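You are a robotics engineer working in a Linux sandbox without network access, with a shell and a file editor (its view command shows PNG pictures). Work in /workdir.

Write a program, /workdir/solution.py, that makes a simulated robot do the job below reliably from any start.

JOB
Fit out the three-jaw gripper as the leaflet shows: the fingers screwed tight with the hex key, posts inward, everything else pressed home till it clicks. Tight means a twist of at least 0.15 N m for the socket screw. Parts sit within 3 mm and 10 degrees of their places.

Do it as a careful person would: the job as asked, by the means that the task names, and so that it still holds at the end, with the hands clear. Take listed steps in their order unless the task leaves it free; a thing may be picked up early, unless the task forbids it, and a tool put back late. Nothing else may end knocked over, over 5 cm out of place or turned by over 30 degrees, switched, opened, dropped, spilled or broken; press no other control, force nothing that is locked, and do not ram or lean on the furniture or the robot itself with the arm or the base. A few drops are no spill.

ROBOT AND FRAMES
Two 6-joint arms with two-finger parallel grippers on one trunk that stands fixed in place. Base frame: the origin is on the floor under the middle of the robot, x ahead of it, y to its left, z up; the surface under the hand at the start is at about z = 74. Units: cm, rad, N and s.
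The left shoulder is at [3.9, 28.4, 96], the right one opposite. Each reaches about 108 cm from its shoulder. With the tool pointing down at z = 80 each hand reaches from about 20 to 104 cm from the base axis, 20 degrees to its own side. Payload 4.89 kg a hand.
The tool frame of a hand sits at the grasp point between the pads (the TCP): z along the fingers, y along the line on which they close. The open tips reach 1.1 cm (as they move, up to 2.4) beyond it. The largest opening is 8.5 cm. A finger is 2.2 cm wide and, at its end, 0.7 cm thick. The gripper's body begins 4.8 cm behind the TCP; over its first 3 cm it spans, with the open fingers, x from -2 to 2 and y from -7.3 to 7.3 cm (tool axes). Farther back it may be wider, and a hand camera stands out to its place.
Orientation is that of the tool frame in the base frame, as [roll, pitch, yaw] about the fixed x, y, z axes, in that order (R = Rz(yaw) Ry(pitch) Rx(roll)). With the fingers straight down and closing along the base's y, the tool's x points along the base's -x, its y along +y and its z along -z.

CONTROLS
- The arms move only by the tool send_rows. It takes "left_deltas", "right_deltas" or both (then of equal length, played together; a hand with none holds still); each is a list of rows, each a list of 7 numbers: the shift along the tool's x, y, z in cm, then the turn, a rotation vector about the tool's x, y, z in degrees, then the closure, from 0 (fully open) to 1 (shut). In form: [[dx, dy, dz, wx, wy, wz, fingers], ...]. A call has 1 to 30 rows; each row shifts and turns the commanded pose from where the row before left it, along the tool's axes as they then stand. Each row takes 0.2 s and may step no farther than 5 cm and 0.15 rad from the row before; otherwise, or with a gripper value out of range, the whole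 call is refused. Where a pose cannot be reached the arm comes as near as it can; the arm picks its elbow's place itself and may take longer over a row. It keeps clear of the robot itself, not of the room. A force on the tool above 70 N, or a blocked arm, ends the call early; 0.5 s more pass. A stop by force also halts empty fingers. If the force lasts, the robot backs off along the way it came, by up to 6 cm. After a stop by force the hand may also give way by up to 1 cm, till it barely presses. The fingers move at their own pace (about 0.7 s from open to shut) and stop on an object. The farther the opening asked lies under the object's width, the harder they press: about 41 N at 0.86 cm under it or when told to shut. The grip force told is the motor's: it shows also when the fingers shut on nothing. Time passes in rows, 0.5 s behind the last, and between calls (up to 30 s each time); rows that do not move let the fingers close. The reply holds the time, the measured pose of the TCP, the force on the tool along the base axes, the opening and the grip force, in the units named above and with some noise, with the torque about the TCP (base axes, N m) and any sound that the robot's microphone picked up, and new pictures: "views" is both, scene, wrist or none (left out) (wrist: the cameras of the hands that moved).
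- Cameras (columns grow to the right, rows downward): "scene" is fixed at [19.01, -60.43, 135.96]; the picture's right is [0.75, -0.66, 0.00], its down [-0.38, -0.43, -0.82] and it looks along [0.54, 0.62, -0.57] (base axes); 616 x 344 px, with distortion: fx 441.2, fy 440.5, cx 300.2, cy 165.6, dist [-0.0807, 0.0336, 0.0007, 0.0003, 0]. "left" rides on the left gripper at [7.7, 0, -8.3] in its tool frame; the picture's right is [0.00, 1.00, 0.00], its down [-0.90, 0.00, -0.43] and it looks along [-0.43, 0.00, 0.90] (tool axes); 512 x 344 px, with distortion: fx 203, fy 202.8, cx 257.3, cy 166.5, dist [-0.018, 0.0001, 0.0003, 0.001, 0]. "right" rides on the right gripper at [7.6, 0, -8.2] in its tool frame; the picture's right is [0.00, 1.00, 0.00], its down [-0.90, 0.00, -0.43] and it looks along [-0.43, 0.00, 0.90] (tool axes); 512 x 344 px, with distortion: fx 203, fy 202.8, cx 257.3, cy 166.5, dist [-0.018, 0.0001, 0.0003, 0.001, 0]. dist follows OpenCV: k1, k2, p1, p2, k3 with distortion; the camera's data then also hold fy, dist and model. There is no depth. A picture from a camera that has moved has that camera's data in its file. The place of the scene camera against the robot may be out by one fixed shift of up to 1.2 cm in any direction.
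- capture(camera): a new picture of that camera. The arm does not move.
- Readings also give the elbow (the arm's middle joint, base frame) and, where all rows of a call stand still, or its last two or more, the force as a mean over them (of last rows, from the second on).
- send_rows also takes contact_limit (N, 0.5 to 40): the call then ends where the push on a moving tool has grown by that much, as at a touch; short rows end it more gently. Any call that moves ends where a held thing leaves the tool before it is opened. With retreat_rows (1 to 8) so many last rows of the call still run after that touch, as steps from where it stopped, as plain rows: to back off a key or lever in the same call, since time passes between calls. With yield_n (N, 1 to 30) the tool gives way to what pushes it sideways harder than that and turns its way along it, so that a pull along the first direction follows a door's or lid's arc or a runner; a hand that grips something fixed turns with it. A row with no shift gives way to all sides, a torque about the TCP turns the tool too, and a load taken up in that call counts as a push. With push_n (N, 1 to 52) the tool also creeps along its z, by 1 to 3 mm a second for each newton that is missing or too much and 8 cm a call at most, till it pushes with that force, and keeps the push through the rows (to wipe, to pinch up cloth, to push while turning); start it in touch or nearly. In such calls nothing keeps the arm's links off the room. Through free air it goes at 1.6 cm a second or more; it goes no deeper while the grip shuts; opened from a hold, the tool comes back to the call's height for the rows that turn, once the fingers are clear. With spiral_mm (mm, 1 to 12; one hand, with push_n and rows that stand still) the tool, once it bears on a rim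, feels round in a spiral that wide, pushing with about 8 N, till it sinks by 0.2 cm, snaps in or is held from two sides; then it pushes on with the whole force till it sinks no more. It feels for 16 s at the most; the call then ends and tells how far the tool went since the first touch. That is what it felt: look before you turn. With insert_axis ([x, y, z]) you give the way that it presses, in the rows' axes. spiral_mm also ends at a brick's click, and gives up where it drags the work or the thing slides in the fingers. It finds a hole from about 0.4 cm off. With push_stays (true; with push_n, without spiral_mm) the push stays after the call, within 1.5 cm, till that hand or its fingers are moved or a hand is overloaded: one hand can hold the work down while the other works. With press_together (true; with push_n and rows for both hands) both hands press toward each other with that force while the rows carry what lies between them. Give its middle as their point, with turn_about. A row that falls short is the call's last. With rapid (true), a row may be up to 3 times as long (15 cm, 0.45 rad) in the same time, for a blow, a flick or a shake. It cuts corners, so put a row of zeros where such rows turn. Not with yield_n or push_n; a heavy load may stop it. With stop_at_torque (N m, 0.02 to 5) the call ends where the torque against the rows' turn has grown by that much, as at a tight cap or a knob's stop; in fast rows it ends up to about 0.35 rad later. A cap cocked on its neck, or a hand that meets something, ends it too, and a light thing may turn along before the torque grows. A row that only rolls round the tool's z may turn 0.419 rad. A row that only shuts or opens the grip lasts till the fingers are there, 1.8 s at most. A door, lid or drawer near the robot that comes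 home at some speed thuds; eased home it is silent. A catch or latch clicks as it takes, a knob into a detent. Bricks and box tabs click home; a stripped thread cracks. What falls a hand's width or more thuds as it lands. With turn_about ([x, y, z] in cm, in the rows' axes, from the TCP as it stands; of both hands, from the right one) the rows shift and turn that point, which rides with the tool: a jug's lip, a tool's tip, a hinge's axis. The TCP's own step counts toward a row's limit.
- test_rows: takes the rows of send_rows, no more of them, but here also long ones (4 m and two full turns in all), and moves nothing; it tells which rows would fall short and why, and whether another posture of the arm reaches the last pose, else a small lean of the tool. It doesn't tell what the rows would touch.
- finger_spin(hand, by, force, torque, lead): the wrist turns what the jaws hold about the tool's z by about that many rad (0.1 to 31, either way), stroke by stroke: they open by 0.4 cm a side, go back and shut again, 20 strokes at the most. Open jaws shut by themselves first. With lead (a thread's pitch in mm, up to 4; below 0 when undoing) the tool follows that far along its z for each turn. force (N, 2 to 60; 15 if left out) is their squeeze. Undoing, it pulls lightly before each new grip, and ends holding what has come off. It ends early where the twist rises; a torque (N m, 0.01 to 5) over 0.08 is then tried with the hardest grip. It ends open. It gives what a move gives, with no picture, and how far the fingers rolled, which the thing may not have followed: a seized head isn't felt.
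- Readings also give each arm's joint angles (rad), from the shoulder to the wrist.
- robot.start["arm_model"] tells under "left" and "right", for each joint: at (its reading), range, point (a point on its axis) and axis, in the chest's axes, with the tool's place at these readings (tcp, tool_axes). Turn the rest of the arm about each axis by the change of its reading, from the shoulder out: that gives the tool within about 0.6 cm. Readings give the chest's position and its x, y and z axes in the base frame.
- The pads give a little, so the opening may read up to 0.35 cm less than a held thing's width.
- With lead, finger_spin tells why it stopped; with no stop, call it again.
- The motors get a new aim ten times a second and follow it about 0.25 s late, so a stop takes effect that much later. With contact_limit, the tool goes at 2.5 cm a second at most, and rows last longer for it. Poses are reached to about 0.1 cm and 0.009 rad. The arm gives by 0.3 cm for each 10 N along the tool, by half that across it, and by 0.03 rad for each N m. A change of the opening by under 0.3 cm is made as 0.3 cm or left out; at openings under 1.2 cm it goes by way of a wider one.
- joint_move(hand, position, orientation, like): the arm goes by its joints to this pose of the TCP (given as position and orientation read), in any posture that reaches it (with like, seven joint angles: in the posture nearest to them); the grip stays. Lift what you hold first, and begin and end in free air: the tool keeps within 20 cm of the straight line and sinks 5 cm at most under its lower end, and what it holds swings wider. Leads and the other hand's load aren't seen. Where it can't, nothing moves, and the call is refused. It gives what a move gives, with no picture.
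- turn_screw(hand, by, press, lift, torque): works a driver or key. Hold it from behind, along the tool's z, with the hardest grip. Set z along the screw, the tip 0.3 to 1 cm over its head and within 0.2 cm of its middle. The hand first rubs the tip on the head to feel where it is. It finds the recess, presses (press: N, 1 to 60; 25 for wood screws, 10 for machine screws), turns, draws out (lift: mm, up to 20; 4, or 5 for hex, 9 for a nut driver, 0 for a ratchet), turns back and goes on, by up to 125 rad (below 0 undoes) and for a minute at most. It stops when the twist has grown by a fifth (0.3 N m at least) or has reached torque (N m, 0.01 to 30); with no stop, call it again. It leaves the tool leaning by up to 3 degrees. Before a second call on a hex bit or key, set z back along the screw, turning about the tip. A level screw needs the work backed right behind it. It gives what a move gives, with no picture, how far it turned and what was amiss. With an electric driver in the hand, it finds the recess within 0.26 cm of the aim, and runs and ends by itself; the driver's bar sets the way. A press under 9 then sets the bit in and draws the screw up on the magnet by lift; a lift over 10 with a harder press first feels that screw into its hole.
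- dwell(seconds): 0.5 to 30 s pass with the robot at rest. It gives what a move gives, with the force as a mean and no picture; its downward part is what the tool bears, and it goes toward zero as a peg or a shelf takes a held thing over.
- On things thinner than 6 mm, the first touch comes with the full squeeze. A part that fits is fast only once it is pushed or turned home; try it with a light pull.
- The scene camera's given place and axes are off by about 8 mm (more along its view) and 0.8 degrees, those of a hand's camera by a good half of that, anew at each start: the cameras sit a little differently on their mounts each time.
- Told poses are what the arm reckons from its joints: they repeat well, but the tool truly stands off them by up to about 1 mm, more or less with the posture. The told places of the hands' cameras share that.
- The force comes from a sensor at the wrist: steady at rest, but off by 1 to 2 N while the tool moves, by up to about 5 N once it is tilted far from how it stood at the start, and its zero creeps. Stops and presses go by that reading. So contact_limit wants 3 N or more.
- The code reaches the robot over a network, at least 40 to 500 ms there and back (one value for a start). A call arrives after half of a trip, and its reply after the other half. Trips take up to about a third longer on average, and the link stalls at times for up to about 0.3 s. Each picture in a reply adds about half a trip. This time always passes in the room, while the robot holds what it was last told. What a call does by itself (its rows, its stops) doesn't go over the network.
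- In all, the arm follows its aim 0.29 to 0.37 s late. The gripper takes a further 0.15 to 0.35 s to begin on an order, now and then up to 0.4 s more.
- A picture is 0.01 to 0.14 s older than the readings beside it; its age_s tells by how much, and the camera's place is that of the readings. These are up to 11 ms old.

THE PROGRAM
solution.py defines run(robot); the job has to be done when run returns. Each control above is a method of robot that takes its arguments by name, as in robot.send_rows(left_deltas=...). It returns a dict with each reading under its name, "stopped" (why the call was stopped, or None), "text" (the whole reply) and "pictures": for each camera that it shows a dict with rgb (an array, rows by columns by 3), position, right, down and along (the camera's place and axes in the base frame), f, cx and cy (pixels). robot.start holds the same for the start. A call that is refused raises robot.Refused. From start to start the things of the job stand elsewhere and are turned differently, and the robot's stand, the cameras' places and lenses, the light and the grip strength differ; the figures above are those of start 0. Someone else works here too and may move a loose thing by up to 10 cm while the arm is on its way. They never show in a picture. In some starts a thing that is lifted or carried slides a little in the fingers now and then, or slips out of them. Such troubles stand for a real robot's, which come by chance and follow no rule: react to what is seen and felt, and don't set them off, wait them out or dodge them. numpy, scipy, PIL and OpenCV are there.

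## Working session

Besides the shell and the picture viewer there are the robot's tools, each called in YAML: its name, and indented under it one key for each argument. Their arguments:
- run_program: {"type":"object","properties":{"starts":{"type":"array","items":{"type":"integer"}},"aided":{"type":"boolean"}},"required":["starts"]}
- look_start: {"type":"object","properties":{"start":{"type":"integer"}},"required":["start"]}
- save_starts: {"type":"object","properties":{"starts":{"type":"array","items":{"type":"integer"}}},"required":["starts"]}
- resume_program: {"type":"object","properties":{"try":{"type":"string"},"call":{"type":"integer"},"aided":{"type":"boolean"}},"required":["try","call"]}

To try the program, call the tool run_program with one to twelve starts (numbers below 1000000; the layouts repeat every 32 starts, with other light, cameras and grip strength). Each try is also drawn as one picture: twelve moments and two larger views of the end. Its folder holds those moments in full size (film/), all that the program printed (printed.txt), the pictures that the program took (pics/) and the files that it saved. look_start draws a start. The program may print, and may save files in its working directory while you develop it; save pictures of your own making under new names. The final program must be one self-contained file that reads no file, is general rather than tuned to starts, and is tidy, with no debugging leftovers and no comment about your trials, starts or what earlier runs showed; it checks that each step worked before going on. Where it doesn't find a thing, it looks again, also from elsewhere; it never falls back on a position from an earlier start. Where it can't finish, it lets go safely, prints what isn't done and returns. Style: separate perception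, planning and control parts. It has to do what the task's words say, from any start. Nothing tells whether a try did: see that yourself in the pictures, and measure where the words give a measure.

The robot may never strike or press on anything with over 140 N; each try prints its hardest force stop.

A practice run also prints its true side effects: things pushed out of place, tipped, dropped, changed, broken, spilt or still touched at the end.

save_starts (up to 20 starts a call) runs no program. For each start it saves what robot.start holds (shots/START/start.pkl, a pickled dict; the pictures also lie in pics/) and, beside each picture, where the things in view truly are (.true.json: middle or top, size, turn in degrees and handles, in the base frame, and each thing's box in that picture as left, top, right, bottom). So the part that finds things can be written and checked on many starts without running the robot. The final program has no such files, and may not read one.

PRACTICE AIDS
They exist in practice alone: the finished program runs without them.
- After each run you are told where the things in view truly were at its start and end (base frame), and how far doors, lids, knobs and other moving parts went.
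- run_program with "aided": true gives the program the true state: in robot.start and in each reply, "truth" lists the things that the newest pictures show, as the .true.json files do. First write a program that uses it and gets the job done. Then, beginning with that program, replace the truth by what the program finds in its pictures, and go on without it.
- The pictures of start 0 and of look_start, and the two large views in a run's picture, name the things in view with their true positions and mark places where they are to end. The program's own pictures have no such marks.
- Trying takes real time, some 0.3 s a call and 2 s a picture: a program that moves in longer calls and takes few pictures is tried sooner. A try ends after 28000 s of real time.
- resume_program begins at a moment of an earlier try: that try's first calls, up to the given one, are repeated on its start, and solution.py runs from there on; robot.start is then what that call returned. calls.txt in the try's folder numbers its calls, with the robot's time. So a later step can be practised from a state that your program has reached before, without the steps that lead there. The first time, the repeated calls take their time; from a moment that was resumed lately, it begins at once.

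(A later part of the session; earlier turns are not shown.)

```bash
cd /workdir && sed -n 1,330p src/b_see.py
```

```text
# ======================================================================
# Perception
# ======================================================================

class View:
    """A hand camera's picture, with the tool pose at which it was taken."""

    def __init__(self, picture, hand, tool_pose, mount, gap):
        self.hand, self.tool, self.mount, self.gap = hand, tool_pose, mount, gap
        self.rgb = picture["rgb"].astype(np.float32)
        self.focal = vec(picture["f"], picture.get("fy", picture["f"]))
        self.centre = vec(picture["cx"], picture["cy"])
        self.dist = vec(*picture.get("dist", [0] * 5))
        self.shape = self.rgb.shape[:2]

    @property
    def camera(self):
        return self.tool @ self.mount

    def project(self, points, camera=None):
        c = (camera or self.camera).local(points)
        depth = np.maximum(c[..., 2], 0.3)
        x, y = c[..., 0] / depth, c[..., 1] / depth
        r2 = np.minimum(x * x + y * y, 4)
        k1, k2, p1, p2 = self.dist[:4]
        k = 1 + k1 * r2 + k2 * r2 * r2
        x_, y_ = np.clip(x, -2, 2), np.clip(y, -2, 2)
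        return np.stack([x * k + 2 * p1 * x_ * y_ + p2 * (r2 + 2 * x_ * x_),
                         y * k + 2 * p2 * x_ * y_ + p1 * (r2 + 2 * y_ * y_)], -1) * self.focal + self.centre

    def on_plane(self, pixels, z):
        """Where the rays through these pixels meet a level plane."""
        xy = (np.asarray(pixels, float) - self.centre) / self.focal
        ideal = xy
        for _ in range(2):
            r2 = (ideal ** 2).sum(-1, keepdims=True)
            ideal = xy / (1 + self.dist[0] * r2 + self.dist[1] * r2 * r2)
        camera = self.camera
        rays = np.concatenate([ideal, np.ones_like(ideal[..., :1])], -1) @ camera.R.T
        return camera.p + rays * ((z - camera.p[2]) / np.minimum(rays[..., 2], -1e-3))[..., None]

    def ground(self):
        return self.on_plane(np.stack(np.indices(self.shape)[::-1], -1), TABLE)

    def cover(self, solids, grow=0):
        """The pixels that these solids cover."""
        mask = np.zeros(self.shape, np.uint8)
        camera = self.camera
        for solid in solids:
            points = solid.corners()
            if camera.local(points)[:, 2].min() < 1:
                points = solid.skin(solid.half.max() / 4)
                points = points[camera.local(points)[:, 2] > 0.5]
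            if len(points) > 2:
                hull = cv2.convexHull(np.round(self.project(points) * 16).astype(np.int32))
                cv2.fillConvexPoly(mask, hull, 1, shift=4)
        if grow:
            mask = cv2.dilate(mask, cv2.getStructuringElement(cv2.MORPH_ELLIPSE, (2 * grow + 1,) * 2))
        return mask > 0

    def own_hand(self, grow=4):
        return self.cover(placed(hand_solids(self.gap)[:-1], self.tool), grow)

    def colour(self, blur):
        """Brightness, warmth (red over blue) and greenness, all as logarithms."""
        r, g, b = np.moveaxis(np.log(cv2.GaussianBlur(self.rgb, (0, 0), blur) + 4), -1, 0)
        return np.dstack([(r + g + b) / 3, r - b, g - (r + b) / 2])


def sample(image, pixels, outside=0.0):
    """Bilinear samples of an image at (column, row) places."""
    flat = np.asarray(pixels, np.float32).reshape(-1, 2)
    count = len(flat)
    flat = np.pad(flat, ((0, -count % 1024), (0, 0))).reshape(-1, 1024, 2)
    values = cv2.remap(image.astype(np.float32), flat, None, cv2.INTER_LINEAR,
                       borderMode=cv2.BORDER_CONSTANT, borderValue=(outside,) * 4)
    return values.reshape(-1, *image.shape[2:])[:count].reshape(*pixels.shape[:-1], *image.shape[2:])


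def grid(xs, ys, z=0.0):
    return np.array([(x, y, z) for x in xs for y in ys], float)


def table_colour(colour, usable):
    """The commonest warm colour among the usable pixels."""
    pixels = colour[usable][::3]
    pixels = pixels[pixels[:, 1] > 0.12]
    if len(pixels) < 200:
        raise Failed("the table is not in view")
    mode = np.median(pixels, axis=0)
    for _ in range(4):
        distance = norm((pixels - mode) / vec(0.5, 0.1, 0.04))
        mode = np.median(pixels[distance <= np.median(distance)], axis=0)
    return mode


def find_fixture(views):
    """The fixture's rough pose, by its pattern of dark, steel and bare table, and how well it fits."""
    around = grid(np.arange(-13, 10, 1.5), np.arange(-11, 31, 1.5))
    apart = clearance(FIXTURE, around)
    tops = lambda solids: np.vstack([p[p[:, 2] > p[:, 2].max() - 0.01] for p in (
        Solid(s.pose, s.half - vec(0.5, 0.5, 0), s.is_round).skin(1.3) for s in solids)])
    dark = tops([BODY, *TRAYS])
    pattern = [dark[clearance(TOWER[3:], dark) > 0.8], tops([PORT_BLOCK, *JAW_BARS]),
               around[(apart > 1) & (apart < 3)]]
    evidence = []
    for view in views:
        colour, ground, free = view.colour(1.0), view.ground(), ~view.own_hand(12)
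        table = table_colour(colour, free & (np.abs(ground[..., 1]) < 45) & (norm(ground[..., :2]) < 100))
        light, warmth = colour[..., 0] - table[0], colour[..., 1] / table[1]
        grey = np.clip(3 - 4.5 * warmth, -1, 1)
        maps = [np.minimum(grey, np.clip(-4 * light, -1, 1)), np.minimum(grey, np.clip(4 * light + 1, -1, 1)), -grey]
        evidence.append([m * free for m in maps])

    def best_of(places, yaws):
        scores = np.zeros((len(yaws), len(places)))
        for row, yaw in zip(scores, yaws):
            for view, maps in zip(views, evidence):
                for points, image in zip(pattern, maps):
                    row += sample(image, view.project(places[:, None] + points @ turn(UP, yaw).T)).mean(1)
        i, j = np.unravel_index(scores.argmax(), scores.shape)
        return Pose(places[j], turn(UP, yaws[i])), scores[i, j] / 3

    pose, _ = best_of(grid(np.arange(32, 92, 1.5), np.arange(-24, 24.1, 1.5), TABLE), [-12, 0, 12])
    near = np.arange(-2, 2.1, 0.4)
    return best_of(pose.p + grid(near, near), heading(pose.R[:, 0]) + np.arange(-8, 9, 2))


def fixture_edges():
    """Points on the fixture's sharpest edges, each with the way to the bright side of it."""
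    def rim(centre, radius, count, bright_outside=True):
        points = ring(radius, centre[2], count, centre)
        return points, unit(points - centre) * (1 if bright_outside else -1)

    def border(solid, spacing):
        points, inward = [], []
        for axis, sign in itertools.product((0, 1), (1, -1)):
            for along in np.arange(0.4 - solid.half[1 - axis], solid.half[1 - axis] - 0.3, spacing):
                q = solid.half * sign * np.eye(3)[axis] + along * np.eye(3)[1 - axis] + solid.half * UP
                points.append(solid.pose @ q)
                inward.append(-sign * solid.pose.R[:, axis])
        return np.array(points), np.array(inward)

    edges = [border(bar, 0.45) for bar in JAW_BARS] + [border(PORT_BLOCK, 0.55)]
    edges += [rim(UP * JAW_TOP, 1.4, 20, False), rim(UP * JAW_TOP, 0.85, 16)]
    for jaw in JAWS:
        edges += [rim(jaw @ vec(PIN_RADIUS, 0, JAW_TOP), 0.52, 12), rim(jaw @ vec(SCREW_RADIUS, 0, JAW_TOP), 0.38, 8)]
    return [np.vstack(column) for column in zip(*edges)]


def hidden(solids, points, eye):
    """Which points these solids hide from the eye."""
    steps = np.arange(0.4, 9, 0.4)[:, None, None]
    return clearance(solids, points + steps * unit(eye - points)).min(0) < -0.05


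def find_edges(view, image, points, across, reach):
    """Searches across each model edge for the steepest rise of the image; gives pixels, normals and rises."""
    pixels = view.project(points)
    along = unit(view.project(points + 0.02 * np.cross(across, UP)) - pixels)
    normal = np.c_[-along[:, 1], along[:, 0]]
    normal *= np.sign((normal * (view.project(points + 0.02 * across) - pixels)).sum(1))[:, None]
    offsets = np.arange(-reach - 0.75, reach + 0.76, 0.25)
    profile = sample(image, pixels[:, None] + offsets[:, None] * normal[:, None], np.nan)
    rise = np.nan_to_num(profile[:, 6:] - profile[:, :-6])
    peak, rows = np.clip(rise.argmax(1), 1, rise.shape[1] - 2), np.arange(len(rise))
    before, top, after = (rise[rows, peak + k] for k in (-1, 0, 1))
    between = np.clip(0.5 * (before - after) / np.minimum(before - 2 * top + after, -1e-6), -1, 1)
    found = pixels + (offsets[3:-3][peak] + 0.25 * between)[:, None] * normal
    return found, normal, np.where((top >= before) & (top >= after), top, 0)


def calibrate(views, fixture):
    """Fits one hand's camera mount and the fixture's pose, as that hand reckons it, to its views.

    The mount is corrected in place. Gives the fixture's pose and the share of edges that fit."""
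    points, across = fixture_edges()
    mount = views[0].mount
    greys = [cv2.GaussianBlur(view.rgb.mean(2), (0, 0), 0.6) for view in views]
    usable = []
    for view in views:
        world = fixture @ points
        blocked = sample(view.own_hand(14), view.project(world), 1) > 0
        usable.append(~blocked & ~hidden(placed(TOWER, fixture), world, view.camera.p))
    state, rough = np.zeros(11), fixture
    spread = vec(0.5, 0.5, 0.5, 0.3, 0.3, 0.3, 2, 2, 0.05, 3, 0.5)

    def poses(s):
        return CAMERA_MOUNT @ Pose(s[:3], turn(s[3:6])), rough @ Pose(s[6:9], turn(UP, s[9]))

    for reach, farthest in ((14, 22), (10, 22), (6, 22), (3, 22), (5, 60), (3.5, 60), (2.5, 60), (2, 60), (2, 60)):
        matches = []
        for view, grey, use in zip(views, greys, usable):
            found, normal, rise = find_edges(view, grey, fixture @ points[use], across[use] @ fixture.R.T, reach)
            good = (rise > 0.05 * np.median(grey)) & (norm(view.camera.p - fixture @ (UP * JAW_TOP)) < farthest)
            matches.append((points[use][good], found[good], normal[good]))

        def misfit(s):
            camera, frame = poses(s)
            errors = [((view.project(frame @ model, view.tool @ camera) - found) * normal).sum(1) + s[10]
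                      for view, (model, found, normal) in zip(views, matches)]
            return np.concatenate([*errors, np.tile(0.1 * s / spread, 4), np.tile(3 * s[8], 100)])

        state = least_squares(misfit, state, loss="cauchy", f_scale=max(0.35, reach / 6), max_nfev=8).x
        camera, fixture = poses(state)
        mount.p, mount.R = camera.p, camera.R
    fitting = np.abs(misfit(state)[:sum(len(model) for model, _, _ in matches)]) < 0.8
    return fixture, fitting.sum() / max(1, sum(use.sum() for use in usable))


@dataclass(eq=False)
class Part:
    kind: Kind
    pose: Pose
    quality: float = 0.0    # how plainly it shows, up to about 0.6
    posture: tuple = UPRIGHT
    looks: list = field(default_factory=list)

    @property
    def solids(self):
        return placed(self.kind.solids + (KEY_STAND if self.kind is KEY else []), self.pose)

    @property
    def plain(self):
        return self.quality > (0.1 if self.kind in (PIN, SCREW) else 0.22)

    @property
    def usable(self):
        """Whether it rests in the posture from which it can be put to use."""
        return self.posture == self.kind.postures[0]

    @property
    def axis(self):
        return self.pose.R[:, 2]

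    def reverse(self):
        """Takes the part to be the other way round."""
        if self.kind is KEY:
            self.pose = self.pose @ Pose(R=turn(UP, 180))
        else:
            self.pose, self.posture = self.pose @ Pose(R=turn(X, 180)), (180 - self.posture[0], 0)


def sharpness(ray):
    """How much a view from that far and that steep is worth; 1 from 25 cm straight above."""
    return (25 * np.maximum(ray[..., 2], 0) / (ray ** 2).sum(-1)) ** 3


def plan_view(views, images, points):
    """The mean of what the views show at these points, and the weight behind it; NaN pixels do not count."""
    total, weight = np.zeros(points.shape[:-1]), np.zeros(points.shape[:-1])
    for view, image in zip(views, images):
        seen = sample(image, view.project(points), np.nan)
        w = np.isfinite(seen) * sharpness(view.camera.p - points)
        total += w * np.nan_to_num(seen)
        weight += w
    return total / (weight + 1e-6), weight


class Bench:
    """What stands fast: the fixture, the table's edges, the leaflet, and what has been mounted so far."""

    def __init__(self, fixtures, views):
        self.fixtures = fixtures
        self.frame = Pose(np.mean([f.p for f in fixtures.values()], axis=0), fixtures["left"].R)
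        self.mounted, self.parts = [], []
        self.key = None             # the key as it last stood in its holder
        self.disturbed = False      # whether parts may have fallen into other postures
        bare, paper = [], []
        for view in views:
            colour, free = view.colour(1.0), ~view.own_hand() & ~view.cover(placed(FIXTURE, self.frame))
            near = norm(self.frame.local(view.ground()) / vec(20, 45, 1)) < 1
            light, warmth, green = np.moveaxis(colour - table_colour(colour, free & near), -1, 0)
            bare.append(np.where(free, (np.abs(warmth) < 0.14) & (np.abs(green) < 0.05), np.nan))
            paper.append(np.where(free, (warmth < -0.15) & (light > 0.25), np.nan))
        self.front = -self.table_end(views, bare, -X, 15, np.arange(-35, 36, 2.0))
        self.back = self.table_end(views, bare, X, 10, np.r_[32:46:1.0, -46:-32:1.0], share=0.6)
        self.left = self.table_end(views, bare, Y, 35, np.arange(-10, 16, 1.0))
        self.right = -self.table_end(views, bare, -Y, 35, np.arange(-15, 11, 1.0))
        self.leaflet = self.find_leaflet(views, paper)

    def table_end(self, views, bare, way, start, across, share=0.5):
        """How far the bare table goes from the hub in one direction."""
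        steps = np.arange(start, 80, 0.5)
        points = steps[:, None, None] * way + across[:, None] * np.cross(UP, way)
        seen = plan_view(views, bare, self.frame @ points)[0].mean(1)
        return steps[np.argmax(ndimage.maximum_filter1d(seen, 5, origin=-2) < share)]

    def find_leaflet(self, views, paper):
        """The leaflet as a leaning slab on a foot, placed by the white rim along its lower edge."""
        def contrast(poses, inside, outside):
            points = np.array([pose @ np.vstack([inside, outside]) for pose in poses])
            seen = plan_view(views, paper, self.frame @ points)[0]
            return poses[np.argmax(seen[:, :len(inside)].mean(1) - seen[:, len(inside):].mean(1))]

        along = np.arange(-15, 16, 1.5)
        edge = contrast([Pose([x, 0, 0], turn(UP, yaw)) for x in np.arange(9, 30, 0.25) for yaw in range(-16, 17)],
                        grid([0.3, 0.7], along), grid([-0.3, -1], along))
        edge = contrast([edge @ Pose([0, y, 0]) for y in np.arange(-12, 12.1, 0.5)],
                        grid([0.3, 0.7], [-20.5, -19, -17, 17, 19, 20.5]),
                        grid([0.3, 0.7], [-25, -23, -22, 22, 23, 25]))
        slab = box(0, 33, -21.5, 21.5, -0.8, 0.3).placed(Pose(R=turn(Y, -55)))
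        return placed([slab, box(-0.2, 20, -22, 22, 0, 0.6)], self.frame @ edge)

    def floor(self, points):
        """The height of what a part would lie on: the table, the base plate or a tray."""
        local = self.frame.local(points)
        height = np.zeros(local.shape[:-1])
        for solid in (PLATE, *TRAYS):
            over = (np.abs(local - solid.pose.p) < solid.half)[..., :2].all(-1)
            height[over] = 2 * solid.half[2]
        return TABLE + height

    def loose(self, kind):
        """The loose parts of a kind, the plainest first."""
        return sorted((part for part in self.parts if part.kind is kind), key=lambda part: -part.quality)

    def near_fixture(self, point, margin=2.0):
        return clearance(FIXTURE, self.frame.local(point)) < margin

    def room(self):
        """The table, the wall at its left, the stores behind, and the leaflet."""
        return [*placed([box(self.front, 80, self.right, self.left, -10, 0),
                         box(-90, 80, self.left + 1.5, self.left + 20, -10, 150),
                         box(self.back, 80, self.right, self.left, 0, 13),
                         box(self.back + 13, 80, self.right, self.left, 0, 60)], self.frame),
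                *self.leaflet]
```

```bash
cd /workdir && sed -n 330,627p src/b_see.py
```

```text
    def obstacles(self, but=None):
        things = [part for part in self.mounted + self.parts if part is not but]
        return [*self.room(), *placed(FIXTURE, self.frame), self.key.solids[-1], *(s for t in things for s in t.solids)]


def smooth_over(image, weight, sigma):
    """A blur that draws only on the weighted pixels."""
    size = image.shape[1::-1]
    stack = cv2.resize(np.dstack([image * weight[..., None], weight]).astype(np.float32), None,
                       fx=0.25, fy=0.25, interpolation=cv2.INTER_AREA)
    stack = cv2.GaussianBlur(stack, (0, 0), sigma / 4) + 0.01 * cv2.GaussianBlur(stack, (0, 0), sigma)
    stack = cv2.resize(stack, size)
    return stack[..., :-1] / (stack[..., -1:] + 1e-6)


def ramp(value, none, full):
    return np.clip((value - none) / (full - none), 0, 1)


class Look:
    """A view turned into maps of how much each pixel looks like each material, NaN where it cannot tell."""

    def __init__(self, view, bench):
        self.view, frame = view, bench.fixtures[view.hand]
        colour = view.colour(0.6)
        ground = frame.local(view.ground())
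        scale = view.focal[0] / (view.camera.p[2] - TABLE)
        low = placed([PLATE, *TRAYS], frame)
        lids = [solid.face(UP) for solid in low]
        on_table = ((ground[..., 0] > bench.front + 0.7) & (ground[..., 0] < bench.back - 0.5)
                    & (ground[..., 1] > bench.right + 1.5) & (ground[..., 1] < bench.left - 1.5))
        self.clear = ~view.own_hand() & ~view.cover(bench.leaflet, 2)
        tall = placed([*TOWER, NOOK], frame) + [s for part in bench.mounted for s in part.solids]
        free = self.clear & on_table & ~view.cover(tall, 2)
        table = free & ~view.cover(low, 2)
        plate = free & view.cover(lids, 2) & ~view.cover(placed(SOCKETS + TRAY_HOLES, frame), 1)
        plate &= ~ndimage.binary_dilation(view.cover(low) & ~view.cover(lids))

        usual = table_colour(colour, table)
        off = np.abs(colour - usual)
        plain = table & (off[..., 1] < 0.16) & (off[..., 2] < 0.06)
        for _ in range(2):
            base = smooth_over(colour, plain, 2.2 * scale)
            off = np.abs(colour - base)
            plain = table & (off[..., 0] < 0.3) & (off[..., 1] < 0.09) & (off[..., 2] < 0.05)
        light, warmth, green = np.moveaxis(colour - np.where(table[..., None], base, usual), -1, 0)
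        dark, pale = ramp(light, -0.3, -1.1), ramp(warmth, -0.04, -0.3) * ramp(light, -0.7, -0.35)
        bare = plate & ~view.cover(placed(BOLTS, frame), 1)
        if bare.sum() > 50:
            shade = self.plate_shade(colour[..., 0], bare & view.cover(lids), frame, scale)
            dark = np.where(plate, ramp(shade, -0.03, -0.6), dark)
            pale = np.where(plate, ramp(shade, 0.15, 0.7) * ramp(warmth, -0.12, -0.25), pale)
        tinted = np.maximum(ramp(warmth, -0.6, -0.9), ramp(np.abs(green), 0.1, 0.2))
        yellow = ramp(green, 0.1, 0.5)
        self.maps = {name: np.where(where, value, np.nan).astype(np.float32) for name, value, where in (
            ("black", dark * (1 - ramp(warmth, 0.15, 0.4)) * (1 - tinted), table | plate),
            ("steel", pale * (1 - tinted), table | bare),
            ("grey", ramp(warmth, -0.1, -0.35), table),
            ("blue", ramp(warmth, -0.45, -1.1), free),
            ("red", ramp(green, -0.05, -0.35), free),
            ("amber", ramp(warmth, 0.08, 0.6) * ramp(green, 0.0, 0.05), free),
            ("yellow", yellow * ramp(green - 0.3 * warmth, -0.02, 0.05), self.clear))}

    def plate_shade(self, light, plate, frame, scale):
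        """Brightness against the bare plate, which darkens toward the foot of the gripper's body."""
        points = frame.local(self.view.on_plane(np.argwhere(plate)[:, ::-1], TABLE + PLATE_TOP))
        shadow = np.zeros_like(light)
        shadow[plate] = np.exp(-np.maximum(clearance(TOWER[:2], points), 0) / 1.2)
        plain, depth = plate, 0.0
        for _ in range(4):
            smooth = smooth_over(np.dstack([light, shadow]), plain, 2 * scale)
            a, b = light - smooth[..., 0], shadow - smooth[..., 1]
            depth = np.clip((a * b)[plain].sum() / ((b * b)[plain].sum() + 1), -1.5, 0)
            shade = a - depth * b
            plain = plate & (np.abs(shade) < max(0.12, np.quantile(np.abs(shade[plate]), 0.7)))
        return shade

    def hide(self, part):
        """Takes a part that is accounted for out of the maps."""
        covered = self.view.cover(part.solids, 2)
        for image in self.maps.values():
            image[covered] = np.nan


@cache
def appearance(kind, posture):
    """The pieces to draw. Of steel only upper faces and lying rods are pale; the rest mirrors the table."""
    pieces = []
    for solid, material in kind.pieces:
        top = solid.face(attitude(posture)[2]) if material == "steel" else None
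        level = solid.pose.p[2]
        pieces += [(solid, None, level), (top, material, level)] if top else [(solid, material, level)]
    return pieces


class Outline:
    """Scores poses of a part in one look, by how much more of its materials lies inside its outline than around it."""
    RIM = 0.45

    def __init__(self, look, kind, posture, near):
        self.look, self.camera = look, look.view.camera
        solids, materials, self.levels = zip(*appearance(kind, posture))
        corners = [solid.corners() for solid in solids]
        self.corners, self.splits = np.vstack(corners), np.cumsum([len(c) for c in corners])[:-1]
        names = sorted(set(filter(None, materials)))
        self.labels = [names.index(material) + 2 if material else 0 for material in materials]
        self.per_cm = look.view.focal[0] / max(self.camera.local(near)[2], 3)
        self.fine = int(np.clip(round(28 / self.per_cm), 1, 2 if kind is LOOSE_KEY else 4))
        self.per_cm *= self.fine

        reach = norm(self.corners).max() + (5 if kind is LOOSE_KEY else 2)
        pixels = look.view.project(near + reach * unit(np.array(list(itertools.product((-1, 0, 1), repeat=3)))))
        size = look.view.shape[::-1]
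        self.low = np.clip(np.floor(pixels.min(0)), 0, vec(*size) - 4).astype(int)
        high = np.clip(np.ceil(pixels.max(0)), self.low + 4, size).astype(int)
        maps = {name: look.maps[name][self.low[1]:high[1], self.low[0]:high[0]] for name in names}
        around = np.max([m for name, m in maps.items() if name != "black" or len(maps) == 1], axis=0)
        self.layers = [cv2.resize(np.dstack([np.nan_to_num(m), np.isfinite(m)]).astype(np.float32), None,
                                  fx=self.fine, fy=self.fine) for m in (around, *maps.values())]

    def measure(self, pose):
        """The score and the area that was seen, both in square cm."""
        pixels = (self.look.view.project(pose @ self.corners, self.camera) - self.low + 0.5) * self.fine - 0.5
        rim = max(1, round(self.RIM * self.per_cm))
        size = vec(*self.layers[0].shape[1::-1])
        low = np.clip(pixels.min(0) - rim - 1, 0, size - 1).astype(int)
        high = np.clip(pixels.max(0) + rim + 2, low + 1, size).astype(int)
        hulls = [cv2.convexHull(h) for h in np.split(np.round((pixels - low) * 16).astype(np.int32), self.splits)]
        image = np.zeros((high - low)[::-1], np.uint8)
        cv2.polylines(image, hulls, True, 1, 2 * rim, shift=4)
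        for i in np.argsort(-np.abs(vec(*self.levels) - pose.local(self.camera.p)[2]), kind="stable"):
            cv2.fillConvexPoly(image, hulls[i], self.labels[i], shift=4)
        sums = []
        for label, layer in enumerate(self.layers, 1):
            mask = (image == label).view(np.uint8)
            mean = cv2.mean(layer[low[1]:high[1], low[0]:high[0]], mask)[:2]
            sums.append(vec(*mean) * cv2.countNonZero(mask) / self.per_cm ** 2)
        around, (evidence, area) = sums[0], np.sum(sums[1:], axis=0)
        return evidence - area * (0.2 + (around[0] + 0.15) / (around[1] + 0.3)), area


def rate(part, looks):
    """A part's score over these looks; sets its quality."""
    score, area = np.sum([Outline(look, part.kind, part.posture, part.pose.p).measure(part.pose)
                          for look in looks] + [(0, 1)], axis=0)
    part.quality = score / area
    return score


def climb(score, start, steps, rounds):
    """Maximises a score by steps along each axis that are halved when none helps."""
    best, top = np.array(start, float), score(np.array(start, float))
    for halving in range(rounds):
        for _ in range(8):
            before = top
            for move in np.diag(steps) / 2 ** halving:
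                for sign in (1, -1):
                    value = score(best + sign * move)
                    if value > top:
                        best, top = best + sign * move, value
                        break
            if top == before:
                break
    return best, top


@cache
def underside(kind, posture):
    """Places along a part in this posture, how far it reaches below its middle there, and where it balances."""
    R = attitude(posture)
    points = np.vstack([solid.skin(0.1) for solid in kind.solids]) @ R.T
    points = points[np.argsort(points[:, 2])]
    lowest = points[np.unique(np.round(points[:, 0] / 0.15), return_index=True)[1]]
    return lowest[:, 0], -lowest[:, 2], (R @ kind.centre())[0]


def resting(kind, posture, bench, x, y, yaw, lift=0.0, tilt=0.0):
    """The pose in which a part comes to rest there; a tipped part's head points along yaw."""
    if posture == UPRIGHT:
        above = KEY_HEIGHT if kind is KEY else kind.half_length
        return Pose([x, y, bench.floor(vec(x, y, 0)) + above + lift], turn(UP, yaw))
    along, below, balance = underside(kind, posture)
    props = bench.floor(vec(x, y, 0) + along[:, None] * towards(yaw)) + below
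    slopes = np.linspace(-0.7, 0.7, 71)
    heights = (props - slopes[:, None] * along).max(1)
    i = np.argmin(heights + slopes * balance)
    tilt += np.degrees(np.arctan(slopes[i]))
    return Pose([x, y, heights[i] + lift], turn(UP, yaw) @ attitude((posture[0] - tilt, posture[1])))


def fit_posture(kind, posture, near, level, looks, bench):
    """The pose that fits the best of the looks best, for a part in one posture with this level of it near a point."""
    def start_at(yaw):
        return [*(near - level * turn(UP, yaw) @ attitude(posture)[:, 2])[:2], yaw]

    guess = resting(kind, posture, bench, *start_at(0))
    outlines = [Outline(look, kind, posture, vec(*near[:2], guess.p[2])) for look in looks]
    worth = np.array([o.measure(guess)[1] * sharpness(o.camera.p - guess.p) for o in outlines])
    outlines = [outlines[i] for i in np.argsort(-worth)[:6] if worth[i] > 0.1 * worth.max()]
    may_lean = posture[0] == 90 and bench.near_fixture(near, 3)
    tower = placed(TOWER[:2], bench.frame)
    spine = np.linspace(-1, 1, 5)[:, None] * UP * kind.half_length

    def score(state, count=6):
        pose = resting(kind, posture, bench, *state)
        value = sum(o.measure(pose)[0] for o in outlines[:count])
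        if may_lean:
            value -= 10 * max(0, 0.25 - clearance(tower, pose @ spine).min())
        return value

    def rough(state):
        return score(state, 3)

    yaws = [0] if kind.is_round and posture[0] != 90 else range(0, 360, 20)
    states = [climb(rough, start, [0.4, 0.4, 12], 3)[0] for start in sorted(map(start_at, yaws), key=rough)[-2:]]
    if len(yaws) > 1:
        states.append(climb(rough, max(states, key=score) + vec(0, 0, 180), [0.4, 0.4, 12], 3)[0])
    state = climb(score, max(states, key=score), [0.12, 0.12, 3], 3)[0]
    if may_lean and len(outlines) > 2:
        state = climb(lambda s: score(s) - 0.1 * len(outlines) * (abs(s[3]) + abs(s[4]) / 40),
                      [*state, 0, 0], [0.16, 0.16, 4, 0.2, 8], 3)[0]
    return Part(kind, resting(kind, posture, bench, *state), 0.0, posture, [o.look for o in outlines])


def fit_part(kind, near, level, looks, bench):
    """The part of this kind near a point, in its usual posture unless another fits clearly better."""
    postures = kind.postures if bench.disturbed else kind.postures[:1]
    fits = [fit_posture(kind, posture, near, level, looks, bench) for posture in postures]
    looks = [look for look in looks if any(look in fit.looks for fit in fits)]
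    return max(fits, key=lambda fit: rate(fit, looks) * (1 if fit.usable else 0.95))


def find_bore(pad):
    """Puts a pad the right way round, by the dark middle that its open end shows."""
    reversed_ = 0.0
    for look, end in itertools.product(pad.looks, (1, -1)):
        z = end * PAD.half_length
        ray = look.view.camera.p - pad.pose @ (z * UP)
        red = np.where(look.clear, look.view.rgb[..., 0] + 4, np.nan)
        rim, middle = (sample(red, look.view.project(pad.pose @ ring(r, z, 12)), np.nan).mean() for r in (0.7, 0.2))
        facing = max(end * unit(ray) @ pad.axis - 0.2, 0) * sharpness(ray)
        reversed_ += end * facing * np.nan_to_num(np.log(rim / middle) - 0.15)
    if reversed_ > 0:
        pad.reverse()


def spots(material, height, looks, bench, count):
    """The places where the looks together show most of a material."""
    xs, ys = np.arange(bench.front, bench.back, 0.25), np.arange(bench.right, bench.left, 0.25)
    points = bench.frame @ grid(xs, ys).reshape(len(xs), len(ys), 3)
    points[..., 2] = bench.floor(points) + height
    seen, weight = plan_view([look.view for look in looks], [look.maps[material] for look in looks], points)
    seen = ndimage.gaussian_filter(seen * weight / (weight + 0.15), 2.2)
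    found = []
    while len(found) < count and seen.max() > 0.06:
        peak = points[np.unravel_index(seen.argmax(), seen.shape)]
        blob = (norm(points - peak) < 3) & (seen > 0.5 * seen.max())
        pieces = ndimage.label(blob)[0]
        blob = pieces == pieces.flat[seen.argmax()]
        found.append(np.average(points[blob], axis=0, weights=seen[blob]))
        seen[ndimage.binary_dilation(blob, iterations=3)] = 0
    return found


def find_parts(looks, bench, wanted):
    """Finds up to the wanted number of each kind, the plainest kinds first; each find hides its pixels."""
    parts = []
    for material, heights in (("yellow", {KEY: 10, LOOSE_KEY: 1.5}), ("grey", {HOLDER: 4}), ("blue", {BLUE: 0.9}),
                              ("red", {RED: 0.9}), ("amber", {PAD: 1.2, PUSHER: 1.2}), ("steel", {FINGER: 1.3}),
                              ("steel", {PIN: 0.6}), ("black", {SCREW: 0.55})):
        count = sum(wanted.get(kind, 0) for kind in heights) + 4
        fits = [fit_part(kind, near, kind.centre(material)[2], looks, bench) for kind, height in heights.items()
                if wanted.get(kind) for near in spots(material, height, looks, bench, count)]
        for part in sorted(fits, key=lambda part: -part.quality):
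            rate(part, part.looks)
            if part.plain and sum(p.kind is part.kind for p in parts) < wanted[part.kind]:
                parts.append(part)
                if part.kind is PAD and bench.disturbed:
                    find_bore(part)
                for look in looks:
                    look.hide(part)
    return parts


def find_key_tip(view, length):
    """The tip of the held key in the tool frame, given how far it reaches; None if it does not show.

    Against the bare table the shaft is a dark stub beyond the handle."""
    xs, ys = np.arange(-1.5, 2.2, 0.02), np.arange(-1.6, 1.6, 0.02)
    red = sample(view.rgb[..., 0], view.project(view.tool @ grid(xs, ys, length).reshape(len(xs), len(ys), 3)))
    dark = np.clip(1 - red / np.median(red[xs > 1.5]), 0, 1)
    depth = ndimage.gaussian_filter(dark, 3)[:, np.abs(ys) < 0.8].max(1)
    if depth.max() < 0.45:
        return None
    end = np.flatnonzero(depth > depth.max() / 2)[-1]
    across = np.maximum(dark[max(end - 25, 0):end - 5].mean(0) - 0.25, 0)
    return vec(xs[end] - 0.2, np.average(ys, weights=across + 1e-6), length)
```

```bash
cd /workdir && cat src/c_plan.py
```

```text
# ======================================================================
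# Planning
# ======================================================================

TRAVEL = 94.0           # the height at which an empty hand passes over everything
KEY_TRAVEL = 99.0       # the same with the key in it
PARK = {"left": Pose([50, 35, 102], tool()), "right": Pose([48, -46, 102], tool())}


def first(choices):
    return next(filter(None, choices), None)


def free_yaw(hand, position):
    """The tool's yaw at which the wrist is in the middle of its roll."""
    reach = position[:2] - vec(6, 42 * SIDE[hand])
    return heading(reach) + SIDE[hand] * np.degrees(np.arcsin(13.6 / max(norm(reach), 20)))


def lean_and_yaw(hand, pose):
    """A pose's orientation as a lean from the vertical and a yaw within the wrist's roll."""
    lean, middle = swing(-UP, pose.R[:, 2]), free_yaw(hand, pose.p)
    return lean, middle + wrap(heading(-turn(-lean) @ pose.R[:, 0]) - middle)


def poses_between(hand, start, end, step):
    """Poses a row apart; the yaw goes the way round that the wrist can follow."""
    a, b = (np.r_[pose.p, *lean_and_yaw(hand, pose)] for pose in (start, end))
    d = b - a
    only_rolls = norm(d[:3]) < 0.1 and norm(d[3:6]) < 0.3
    turning = norm(d[3:6]) + abs(d[6])
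    count = max(1, int(np.ceil(max(norm(d[:3]) / step, turning / (22 if only_rolls else 8.4)) - 1e-6)))
    states = [a + d * (i + 1) / count for i in range(count)]
    return [Pose(s[:3], turn(s[3:6]) @ tool(s[6])) for s in states]


def rows_along(hand, path, step):
    rows, last = [], path[0]
    for start, end in zip(path, path[1:]):
        for pose in poses_between(hand, start, end, step):
            change = last.inverse() @ pose
            row = np.r_[change.p, turn_vector(change.R)]
            if abs(row[5]) > 8.5:
                row[:5] = 0
            rows.append(row)
            last = last @ Pose(row[:3], turn(row[3:]))
    return rows


class Arm:
    """One arm's kinematics; angles count from those at which the robot describes it."""

    def __init__(self, model, chest):
        used = [i for i, axis in enumerate(model["axis"]) if any(axis)]
        self.points = chest @ np.array(model["point"])[used]
        self.axes = np.array(model["axis"])[used] @ chest.R.T
        self.limits = np.degrees(np.array(model["range"]) - np.array(model["at"])[:, None])[used]
        self.tool = chest @ Pose(model["tcp"], np.array(model["tool_axes"]).T)

    def forward(self, angles):
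        frame, points, axes = Pose(), [], []
        for point, axis, R in zip(self.points, self.axes, turn(self.axes * angles[:, None])):
            points.append(frame @ point)
            axes.append(frame.R @ axis)
            frame = frame @ Pose(point - R @ point, R)
        return frame @ self.tool, np.array(points), np.array(axes)

    def spine(self, goal):
        """Points along the arm from the elbow to the hand with the tool at a pose; None if that is out of reach."""
        angles = np.zeros(6)
        for _ in range(30):
            pose, points, axes = self.forward(angles)
            z = pose.R[:, 2]
            error = np.r_[goal.p - pose.p, 30 * np.cross(z, goal.R[:, 2])]
            if norm(error) < 0.05:
                break
            jacobian = np.c_[np.cross(axes, pose.p - points), 30 * (axes - np.outer(axes @ z, z))].T
            step = np.degrees(np.linalg.solve(jacobian.T @ jacobian + 4 * np.eye(6), jacobian.T @ error))
            angles = np.clip(angles + step / max(1, np.abs(step).max() / 25), *(self.limits + vec(10, -10)).T)
        else:
            return None
        if norm((points[3] - points[0])[:2]) < 15.5 or min(points[5, 0], goal.p[0]) < 23:
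            return None
        middle = self.limits[5].mean()
        if abs(wrap(turn_vector(goal.R @ pose.R.T) @ axes[5] - middle)) > self.limits[5, 1] - middle - 15:
            return None
        return np.vstack([np.linspace(a, b, 6) for a, b in zip(points[2:], points[3:])])


@cache
def hand_points(gap):
    """Points on the fingers and points on the rest of the hand."""
    solids = hand_solids(gap)
    return np.vstack([s.skin(0.5) for s in solids[:4]]), np.vstack([s.skin(1.2) for s in solids[4:]])


@dataclass
class Grip:
    hand: str
    part: Part
    pose: Pose
    width: float
    opening: float
    ready: bool             # whether the part can go on to its place from this grip, or has to be laid down first

    @property
    def held(self):
        """The part's pose in the tool frame."""
        return self.pose.inverse() @ self.part.pose

    @property
    def hover(self):
        return self.pose.ahead(-8)


def stands_out(kind):
    """How much of a lying part's head is left free for the second hand."""
    return {PIN: 1.3, SCREW: 1.45, LOOSE_KEY: 3.2}.get(kind, 1.7)


def held_by_head(kind):
    """A lying part's pose in the hand that has taken it over."""
    depth = {PIN: 1.0, SCREW: 0.95, LOOSE_KEY: 2.7}.get(kind, 1.4)
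    return Pose([0, 0, tip_reach(2) - depth + kind.half_length], DOWN)


def width_across(kind, z):
    """A part's width under fingers that close across its axis at z."""
    return 2 * float(kind.radius(z + np.linspace(-0.9, 0.9, 7)).max())


def ways_to_hold(part, ready):
    """Each as: the point between the pads, the closing direction, the width, how far the tips may pass, a cost."""
    kind, centre, (along, across, axis) = part.kind, part.pose.p, part.pose.R.T
    if kind is KEY:
        return [(centre + 4.2 * axis, across, 1.9, 1.9, 0)]
    if kind is FINGER:
        bar = centre - 1.6 * axis
        if part.usable:
            return [(bar + x * along, across, 2.0, 0.5, abs(x)) for x in (0, 0.8)] + [(bar, along, 5.2, 0.5, 4)]
        ways = ((bar, along, 5.2), (bar + along, across, 2.0), (bar + along, axis, 1.15))
        return [(point, way, width, 0.8, 0) for point, way, width in ways if abs(way[2]) < 0.5]
    if abs(axis[2]) > 0.9:
        return [(centre + 0.2 * UP, towards(yaw), width_across(kind, 0), 0.75, 0) for yaw in range(0, 180, 20)]
    across = unit(np.cross(UP, axis))
    deepest = float(kind.radius(kind.half_length)) - 0.12
    if ready:
        z = kind.half_length - stands_out(kind) - 1.1
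        return [(centre + z * axis, across, width_across(kind, z), min(deepest, 0.4) if kind is SCREW else deepest, 0)]
    return [(centre + z * axis, turn(UP, skew) @ across, width_across(kind, z), deepest, 2 * abs(z) + abs(skew) / 12)
            for z in (0, 0.8, -0.8) for skew in (0, 20, -20, 40, -40)] + [
        (centre, turn(UP, skew) @ axis, 2 * kind.half_length, deepest, 2 + abs(skew) / 8)
        for skew in (0, 12, -12) if kind.is_round]


LAY_ANGLES = np.array(list(itertools.product(range(-60, 33, 4), range(-32, 33, 4))))
LAY_LEANS = np.array([tool(0, pitch, roll) for pitch, roll in LAY_ANGLES])


def lean_to_lay(kind, held_turn):
    """The tool's lean that brings a held part nearest to its posture of use, and how far off that leaves it."""
    off = kind.tipped(LAY_LEANS[:, 2] @ held_turn)
    best = np.argmin(off + 0.2 * np.abs(LAY_ANGLES).sum(1))
    return LAY_LEANS[best], off[best]


def stances(hand, part, ready):
    """Every way worth trying for the fingers to stand round a part, the cheapest first.

    Each as: a cost, the pose of the point midway between the fingertips, the width, how far the tips may pass."""
    kind = part.kind
    rolls = (0,) if ready and not kind.lies else (0, 8, -8, 16, -16) + (() if ready else (26, -26))
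    pitches, sides = ((0,), (0,)) if ready else ((0, 12, -12, 24, -24, 36, -36, 48, -48), (0, 0.7, -0.7))
    leans = [(abs(roll) / 8 + abs(pitch) / 15, turn(X, roll) @ turn(Y, pitch)) for roll in rolls for pitch in pitches]
    bearable = 15 + max(0, kind.tipped(part.pose.R[2]) - 90)
    found = []
    for (point, way, width, deepest, cost), sign in itertools.product(ways_to_hold(part, ready), (1, -1)):
        y = sign * way
        square = part.axis if ready and kind.lies and kind is not SCREW else y
        z = unit(square * square[2] - UP)
        level = np.c_[np.cross(y, z), y, z]
        cost += abs(wrap(heading(-level[:, 0]) - free_yaw(hand, point))) / 200
        for dearer, lean in leans:
            pose = Pose(point, level @ lean)
            if not part.usable:
                dearer += max(0, lean_to_lay(kind, pose.R.T @ part.pose.R)[1] - bearable) / 5
            found += [(cost + dearer + abs(x), pose @ Pose(-x * X), width, deepest) for x in sides]
    return sorted(found, key=lambda stance: stance[0])


class Terrain:
    """How high things stand over the table, with a margin above and around them."""
    CORNER, CELL, SIZE = vec(0, -90), 0.5, 360

    def __init__(self, solids):
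        skin = np.vstack([solid.skin(max(0.7, solid.half.max() / 30)) for solid in solids])
        tops = np.full((self.SIZE, self.SIZE), TABLE + 1.2)
        np.maximum.at(tops, self.cells(skin), skin[:, 2])
        self.tops = ndimage.maximum_filter(tops, 7) + 1.5

    def cells(self, points):
        return tuple(np.clip((points[:, :2] - self.CORNER) / self.CELL, 0, self.SIZE - 1).astype(int).T)

    def lack(self, points):
        """How far these points would have to rise to be clear of it."""
        return (self.tops[self.cells(points)] - points[:, 2]).max()


def load_points(gap, kind=None, held=None):
    """Points on the hand and on what it holds, in the tool frame."""
    load = [solid.skin(0.7) for solid in placed(kind.solids, held)] if kind else []
    return np.vstack([*hand_points(round(gap, 1)), *load])


class Planner:
    """Chooses grips, places and poses that the arms reach with room to spare."""

    def __init__(self, bench, start):
        chest = Pose(start["chest position"], np.array(start["chest axes"]).T)
        self.bench, self.failed = bench, []
        self.arms = {hand: Arm(start["arm_model"][hand], chest) for hand in SIDE}
        self.parked = {hand: np.vstack([self.arms[hand].spine(PARK[hand]), PARK[hand].p]) for hand in SIDE}

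    def reaches(self, hand, *poses):
        tall = [rod(7, 0, 12.6).placed(self.bench.frame), *self.bench.key.solids]
        for pose in poses:
            spine = self.arms[hand].spine(pose)
            if spine is None or clearance(self.bench.room(), spine).min() < 7 or clearance(tall, spine[:-3]).min() < 6:
                return False
            if norm(spine[:, None] - self.parked[OTHER[hand]]).min() < 19:
                return False
        return True

    def nearby(self, point, but=None):
        """The obstacles that a hand at this point could meet, the nearest first."""
        solids = [(s.distance(point), s) for s in self.bench.obstacles(but)]
        return [s for distance, s in sorted(solids, key=lambda pair: pair[0]) if distance < 28]

    @staticmethod
    def has_room(pose, gap, obstacles, margin):
        """Whether the hand stays clear, even if it is off to any side by the margin."""
        fingers, rest = hand_points(round(gap, 1))
        fingers, rest = ((pose @ fingers)[:, None] + ring(margin, 0, 4)), pose @ rest
        for solid in obstacles:
            distance = solid.distance(pose.p)
            if distance < 4 + gap / 2 and solid.distance(fingers).min() < 0.05:
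                return False
            if distance < 20 and solid.distance(rest).min() < 0.4 + 1.5 * margin:
                return False
        return True

    def has_failed(self, grip):
        return any(norm(grip.pose.p - pose.p) < 0.7 and abs(grip.pose.R[:, 1] @ pose.R[:, 1]) > 0.98
                   for pose in self.failed)

    def find_grip(self, hand, part, ready, accept=lambda grip: True):
        """The best grip on a part: upright, deep and wide open, as far as its surroundings allow."""
        if ready and not part.usable or not 22 < norm(part.pose.p[:2] - self.arms[hand].points[0, :2]) < 95:
            return None
        obstacles = self.nearby(part.pose.p, part)
        body = np.vstack([s.skin(0.5) for s in placed(part.kind.solids, part.pose)])
        best, least = None, np.inf
        for cost, tips, width, deepest in stances(hand, part, ready):
            if cost >= least:
                break
            local = tips.local(body)
            between = local[np.abs(local[:, 0]) < 1.15, 1]
            tips, span = tips @ Pose(Y * (between.max() + between.min()) / 2), np.ptp(between)
            depths = [*zip(np.linspace(deepest, min(deepest, 0.3), 3), (0, 1, 2))] + ([] if ready else [(0.12, 6)])
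            grips = [(shallow + (1.6 / spare) ** 2 - 1, spare / 5,
                      Grip(hand, part, tips.ahead(depth - tip_reach(width)), width, min(span + spare, FULL_GAP), ready))
                     for depth, shallow in depths for spare in (1.6, 1.0, 0.6)]
            _, margin, easiest = grips[-1]
            if not (self.has_room(easiest.pose, easiest.opening, obstacles, margin) and accept(easiest)
                    and self.reaches(hand, easiest.pose, easiest.hover.at_height(TRAVEL))):
                continue
            for dearer, margin, grip in sorted(grips, key=lambda choice: choice[0]):
                way_out = [grip.pose.ahead(-2), grip.pose.ahead(-5), grip.hover, grip.hover.shifted(4 * UP)]
                if (cost + dearer < least and not self.has_failed(grip)
                        and self.has_room(grip.pose, width, obstacles, 0)
                        and all(self.has_room(pose, grip.opening, obstacles, margin) for pose in [grip.pose, *way_out])
                        and all(clearance(obstacles, body + pose.p - grip.pose.p).min() > 0 for pose in way_out)):
                    best, least = grip, cost + dearer
        return best

    def lift_off(self, grip, points):
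        """The nearest pose back along a grip at which the hand and its part are clear of everything."""
        terrain = Terrain(self.bench.obstacles())
        poses = [grip.pose.ahead(-distance) for distance in np.arange(3, 8.0)]
        return first(pose for pose in poses if terrain.lack(pose @ points) <= 0) or grip.hover

    def low_way(self, hand, start, goal, points):
        """A path that carries a load close over the table and what stands on it, so that a fall does little harm."""
        terrain, poses, heights = Terrain(self.bench.obstacles()), [start, *poses_between(hand, start, goal, 3)], []
        for pose in poses:
            spine = self.arms[hand].spine(pose)
            arm = [] if spine is None else (spine[:, None] + ring(4.5, -5, 6))
            heights.append(pose.p[2] + terrain.lack(np.vstack([pose @ points, *arm])))
        heights = np.minimum(ndimage.maximum_filter1d(heights, 3), KEY_TRAVEL)
        heights[[0, -1]] = np.maximum(heights[[0, -1]], [start.p[2], goal.p[2]])
        path = [pose.at_height(z) for pose, z in zip(poses, ndimage.grey_closing(heights, 5))]
        return [path[0], *path, path[-1], path[-1], goal]

    def mount_pose(self, hand, kind, held, place, gap):
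        """The tool pose that puts a held part at its place on the fixture; round parts may turn as they like."""
        home = self.bench.fixtures[hand] @ place
        obstacles = self.nearby(home.p)
        poses = [home @ Pose(R=turn(UP, yaw)) @ held.inverse() for yaw in range(0, 360, 15 if kind.is_round else 360)]
        poses.sort(key=lambda pose: abs(lean_and_yaw(hand, pose)[1] - free_yaw(hand, pose.p)))
        if not self.reaches(hand, poses[0], poses[0].at_height(TRAVEL)):
            return None
        for margin, pose in itertools.product((0.6, 0.3, 0.1), poses[:16]):
            if self.has_room(pose, gap, obstacles, margin):
                return pose
        return None

    def holder_pose(self, hand, held):
        """The tool pose that stands the held key in its holder, turned as it was if the arm can."""
        poses = [self.bench.key.pose @ Pose(R=turn(UP, yaw)) @ held.inverse() for yaw in (0, 180)]
        return first(pose for pose in poses if self.reaches(hand, pose, pose.at_height(TRAVEL)))

    def ready_grip(self, hand, part, place):
        """A grip from which the part can go on to its place: in the same hand, or a lying part in the other."""
        kind = part.kind
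        if not kind.lies:
            return self.find_grip(hand, part, True,
                                  lambda g: self.mount_pose(hand, kind, g.held, place, g.width + 1) is not None)
        taker, held = OTHER[hand], held_by_head(kind)
        goal = self.holder_pose(taker, held) if kind is LOOSE_KEY else self.mount_pose(taker, kind, held, place, 3)
        return goal and self.find_grip(hand, part, True)

    def any_grip(self, part):
        return first(self.find_grip(hand, part, False) for hand in self.hands_for(part))

    @staticmethod
    def hands_for(part):
        return sorted(SIDE, key=lambda hand: -SIDE[hand] * part.pose.p[1])

    def open_spots(self, hand):
        """Places on bare table where both hands can get at a thing, the roomiest first."""
        bench = self.bench
        spots = bench.frame @ grid(np.arange(bench.front + 7, 8, 1.5), np.arange(-30, 30.1, 1.5))
        spots = spots[spots[:, 0] > 32]
        room = np.minimum(clearance(bench.obstacles()[1:], spots + UP), 7)
        return spots[np.argsort(0.08 * np.abs(spots[:, 1] - 6 * SIDE[hand]) - room)[:40]]

    def lay_down_pose(self, hand, kind, held, gap):
        """A tool pose that puts a held part on open table, as near to its posture of use as may be."""
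        lean, _ = lean_to_lay(kind, held.R)
        for spot, yaw in itertools.product(self.open_spots(hand), (0, 45, 90, -45, 135, -90)):
            turned = Pose(R=turn(UP, free_yaw(hand, spot) + yaw * SIDE[hand]) @ lean)
            points = turned @ load_points(gap, kind, held)
            pose = turned.shifted(spot - vec(*(turned @ held.p)[:2], points[:, 2].min()))
            obstacles, way_out = self.nearby(spot), [pose.shifted(0.5 * UP), pose.ahead(-6)]
            if (clearance(obstacles, points + pose.p + UP).min() > 0.8 and self.reaches(hand, *way_out)
                    and all(self.has_room(step, gap, obstacles, 0.6) for step in way_out)):
                return pose
        raise Failed(f"there is no room to lay the {kind.name} down")

    def meeting(self, giver, kind, held):
        """The poses of both hands, leaning toward each other, at which one takes the part's head from the other.

        They meet as low as there is room for, and well inside the table's edge."""
        taker, head, bench = OTHER[giver], kind.half_length * UP, self.bench
        taking = Pose(R=turn(X, -45 * SIDE[taker]) @ tool())
        R = min((turn(X, -45 * SIDE[giver]) @ tool(yaw) for yaw in (90, -90)),
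                key=lambda R: R @ held.R[:, 2] @ taking.R[:, 2])
        giving = Pose(R=turn(swing(R @ held.R[:, 2], -taking.R[:, 2])) @ R)
        giving, taking = (pose.shifted(-(pose @ own @ head)) for pose, own in
                          ((giving, held), (taking, held_by_head(kind))))
        points = np.vstack([giving @ load_points(3.5, kind, held),
                            *(pose.ahead(-back) @ load_points(3.5) for pose in (giving, taking) for back in (0, 5, 10))])
        terrain = Terrain(bench.obstacles())
        spots = grid(np.maximum(bench.frame.p[0] + np.arange(-18, -10, 1.5), 35), np.arange(-12, 12.1, 2))
        spots[:, 2] = [terrain.lack(points + spot) for spot in spots]
        inside = bench.frame.local(spots)[:, 0] - bench.front
        for spot in spots[np.argsort(spots[:, 2] + 0.1 * np.abs(spots[:, 1]) - 0.4 * inside)]:
            poses = giving.shifted(spot), taking.shifted(spot)
            if all(self.reaches(hand, pose, pose.ahead(-10)) for hand, pose in zip((giver, taker), poses)):
                return poses
        raise Failed(f"there is no room to hand the {kind.name} over")

    def turns_screw(self, hand, place):
        """Whether a hand can work the key over a screw."""
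        above = Pose(self.bench.frame @ place.p, tool(free_yaw(hand, self.bench.frame @ place.p)))
        return self.reaches(hand, above.at_height(KEY_TRAVEL), above.at_height(KEY_TRAVEL - 6))

    def gauge_pose(self, hand, length):
        """A tool pose at which the held key's tip stands on open table."""
        for spot in self.open_spots(hand):
            pose = Pose(spot + length * UP, tool(free_yaw(hand, spot)))
            if self.has_room(pose, 2, self.nearby(spot), 0.6) and self.reaches(hand, pose):
                return pose
        raise Failed("there is no room to gauge the key")

    def key_grip(self, key, place):
        """A grip on the key by a hand that can turn this screw, and as many of the others as may be."""
        hands = sorted(self.hands_for(key), key=lambda hand: -sum(self.turns_screw(hand, p) for p in PLACES[SCREW]))
        return first(self.find_grip(hand, key, True) for hand in hands if self.turns_screw(hand, place))

    def stays_in_reach(self, part):
        """Whether a part could still be taken when all that comes before it is mounted."""
        bench, kinds = self.bench, list(PLACES)
        mounted, parts = bench.mounted, bench.parts
        bench.mounted = [Part(kind, bench.frame @ place) for kind in kinds[:kinds.index(part.kind) + 1]
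                         for place in PLACES[kind]]
        bench.parts = []
        grips = [self.find_grip(hand, part, True) for hand in SIDE]
        bench.mounted, bench.parts = mounted, parts
        return any(grips)
```

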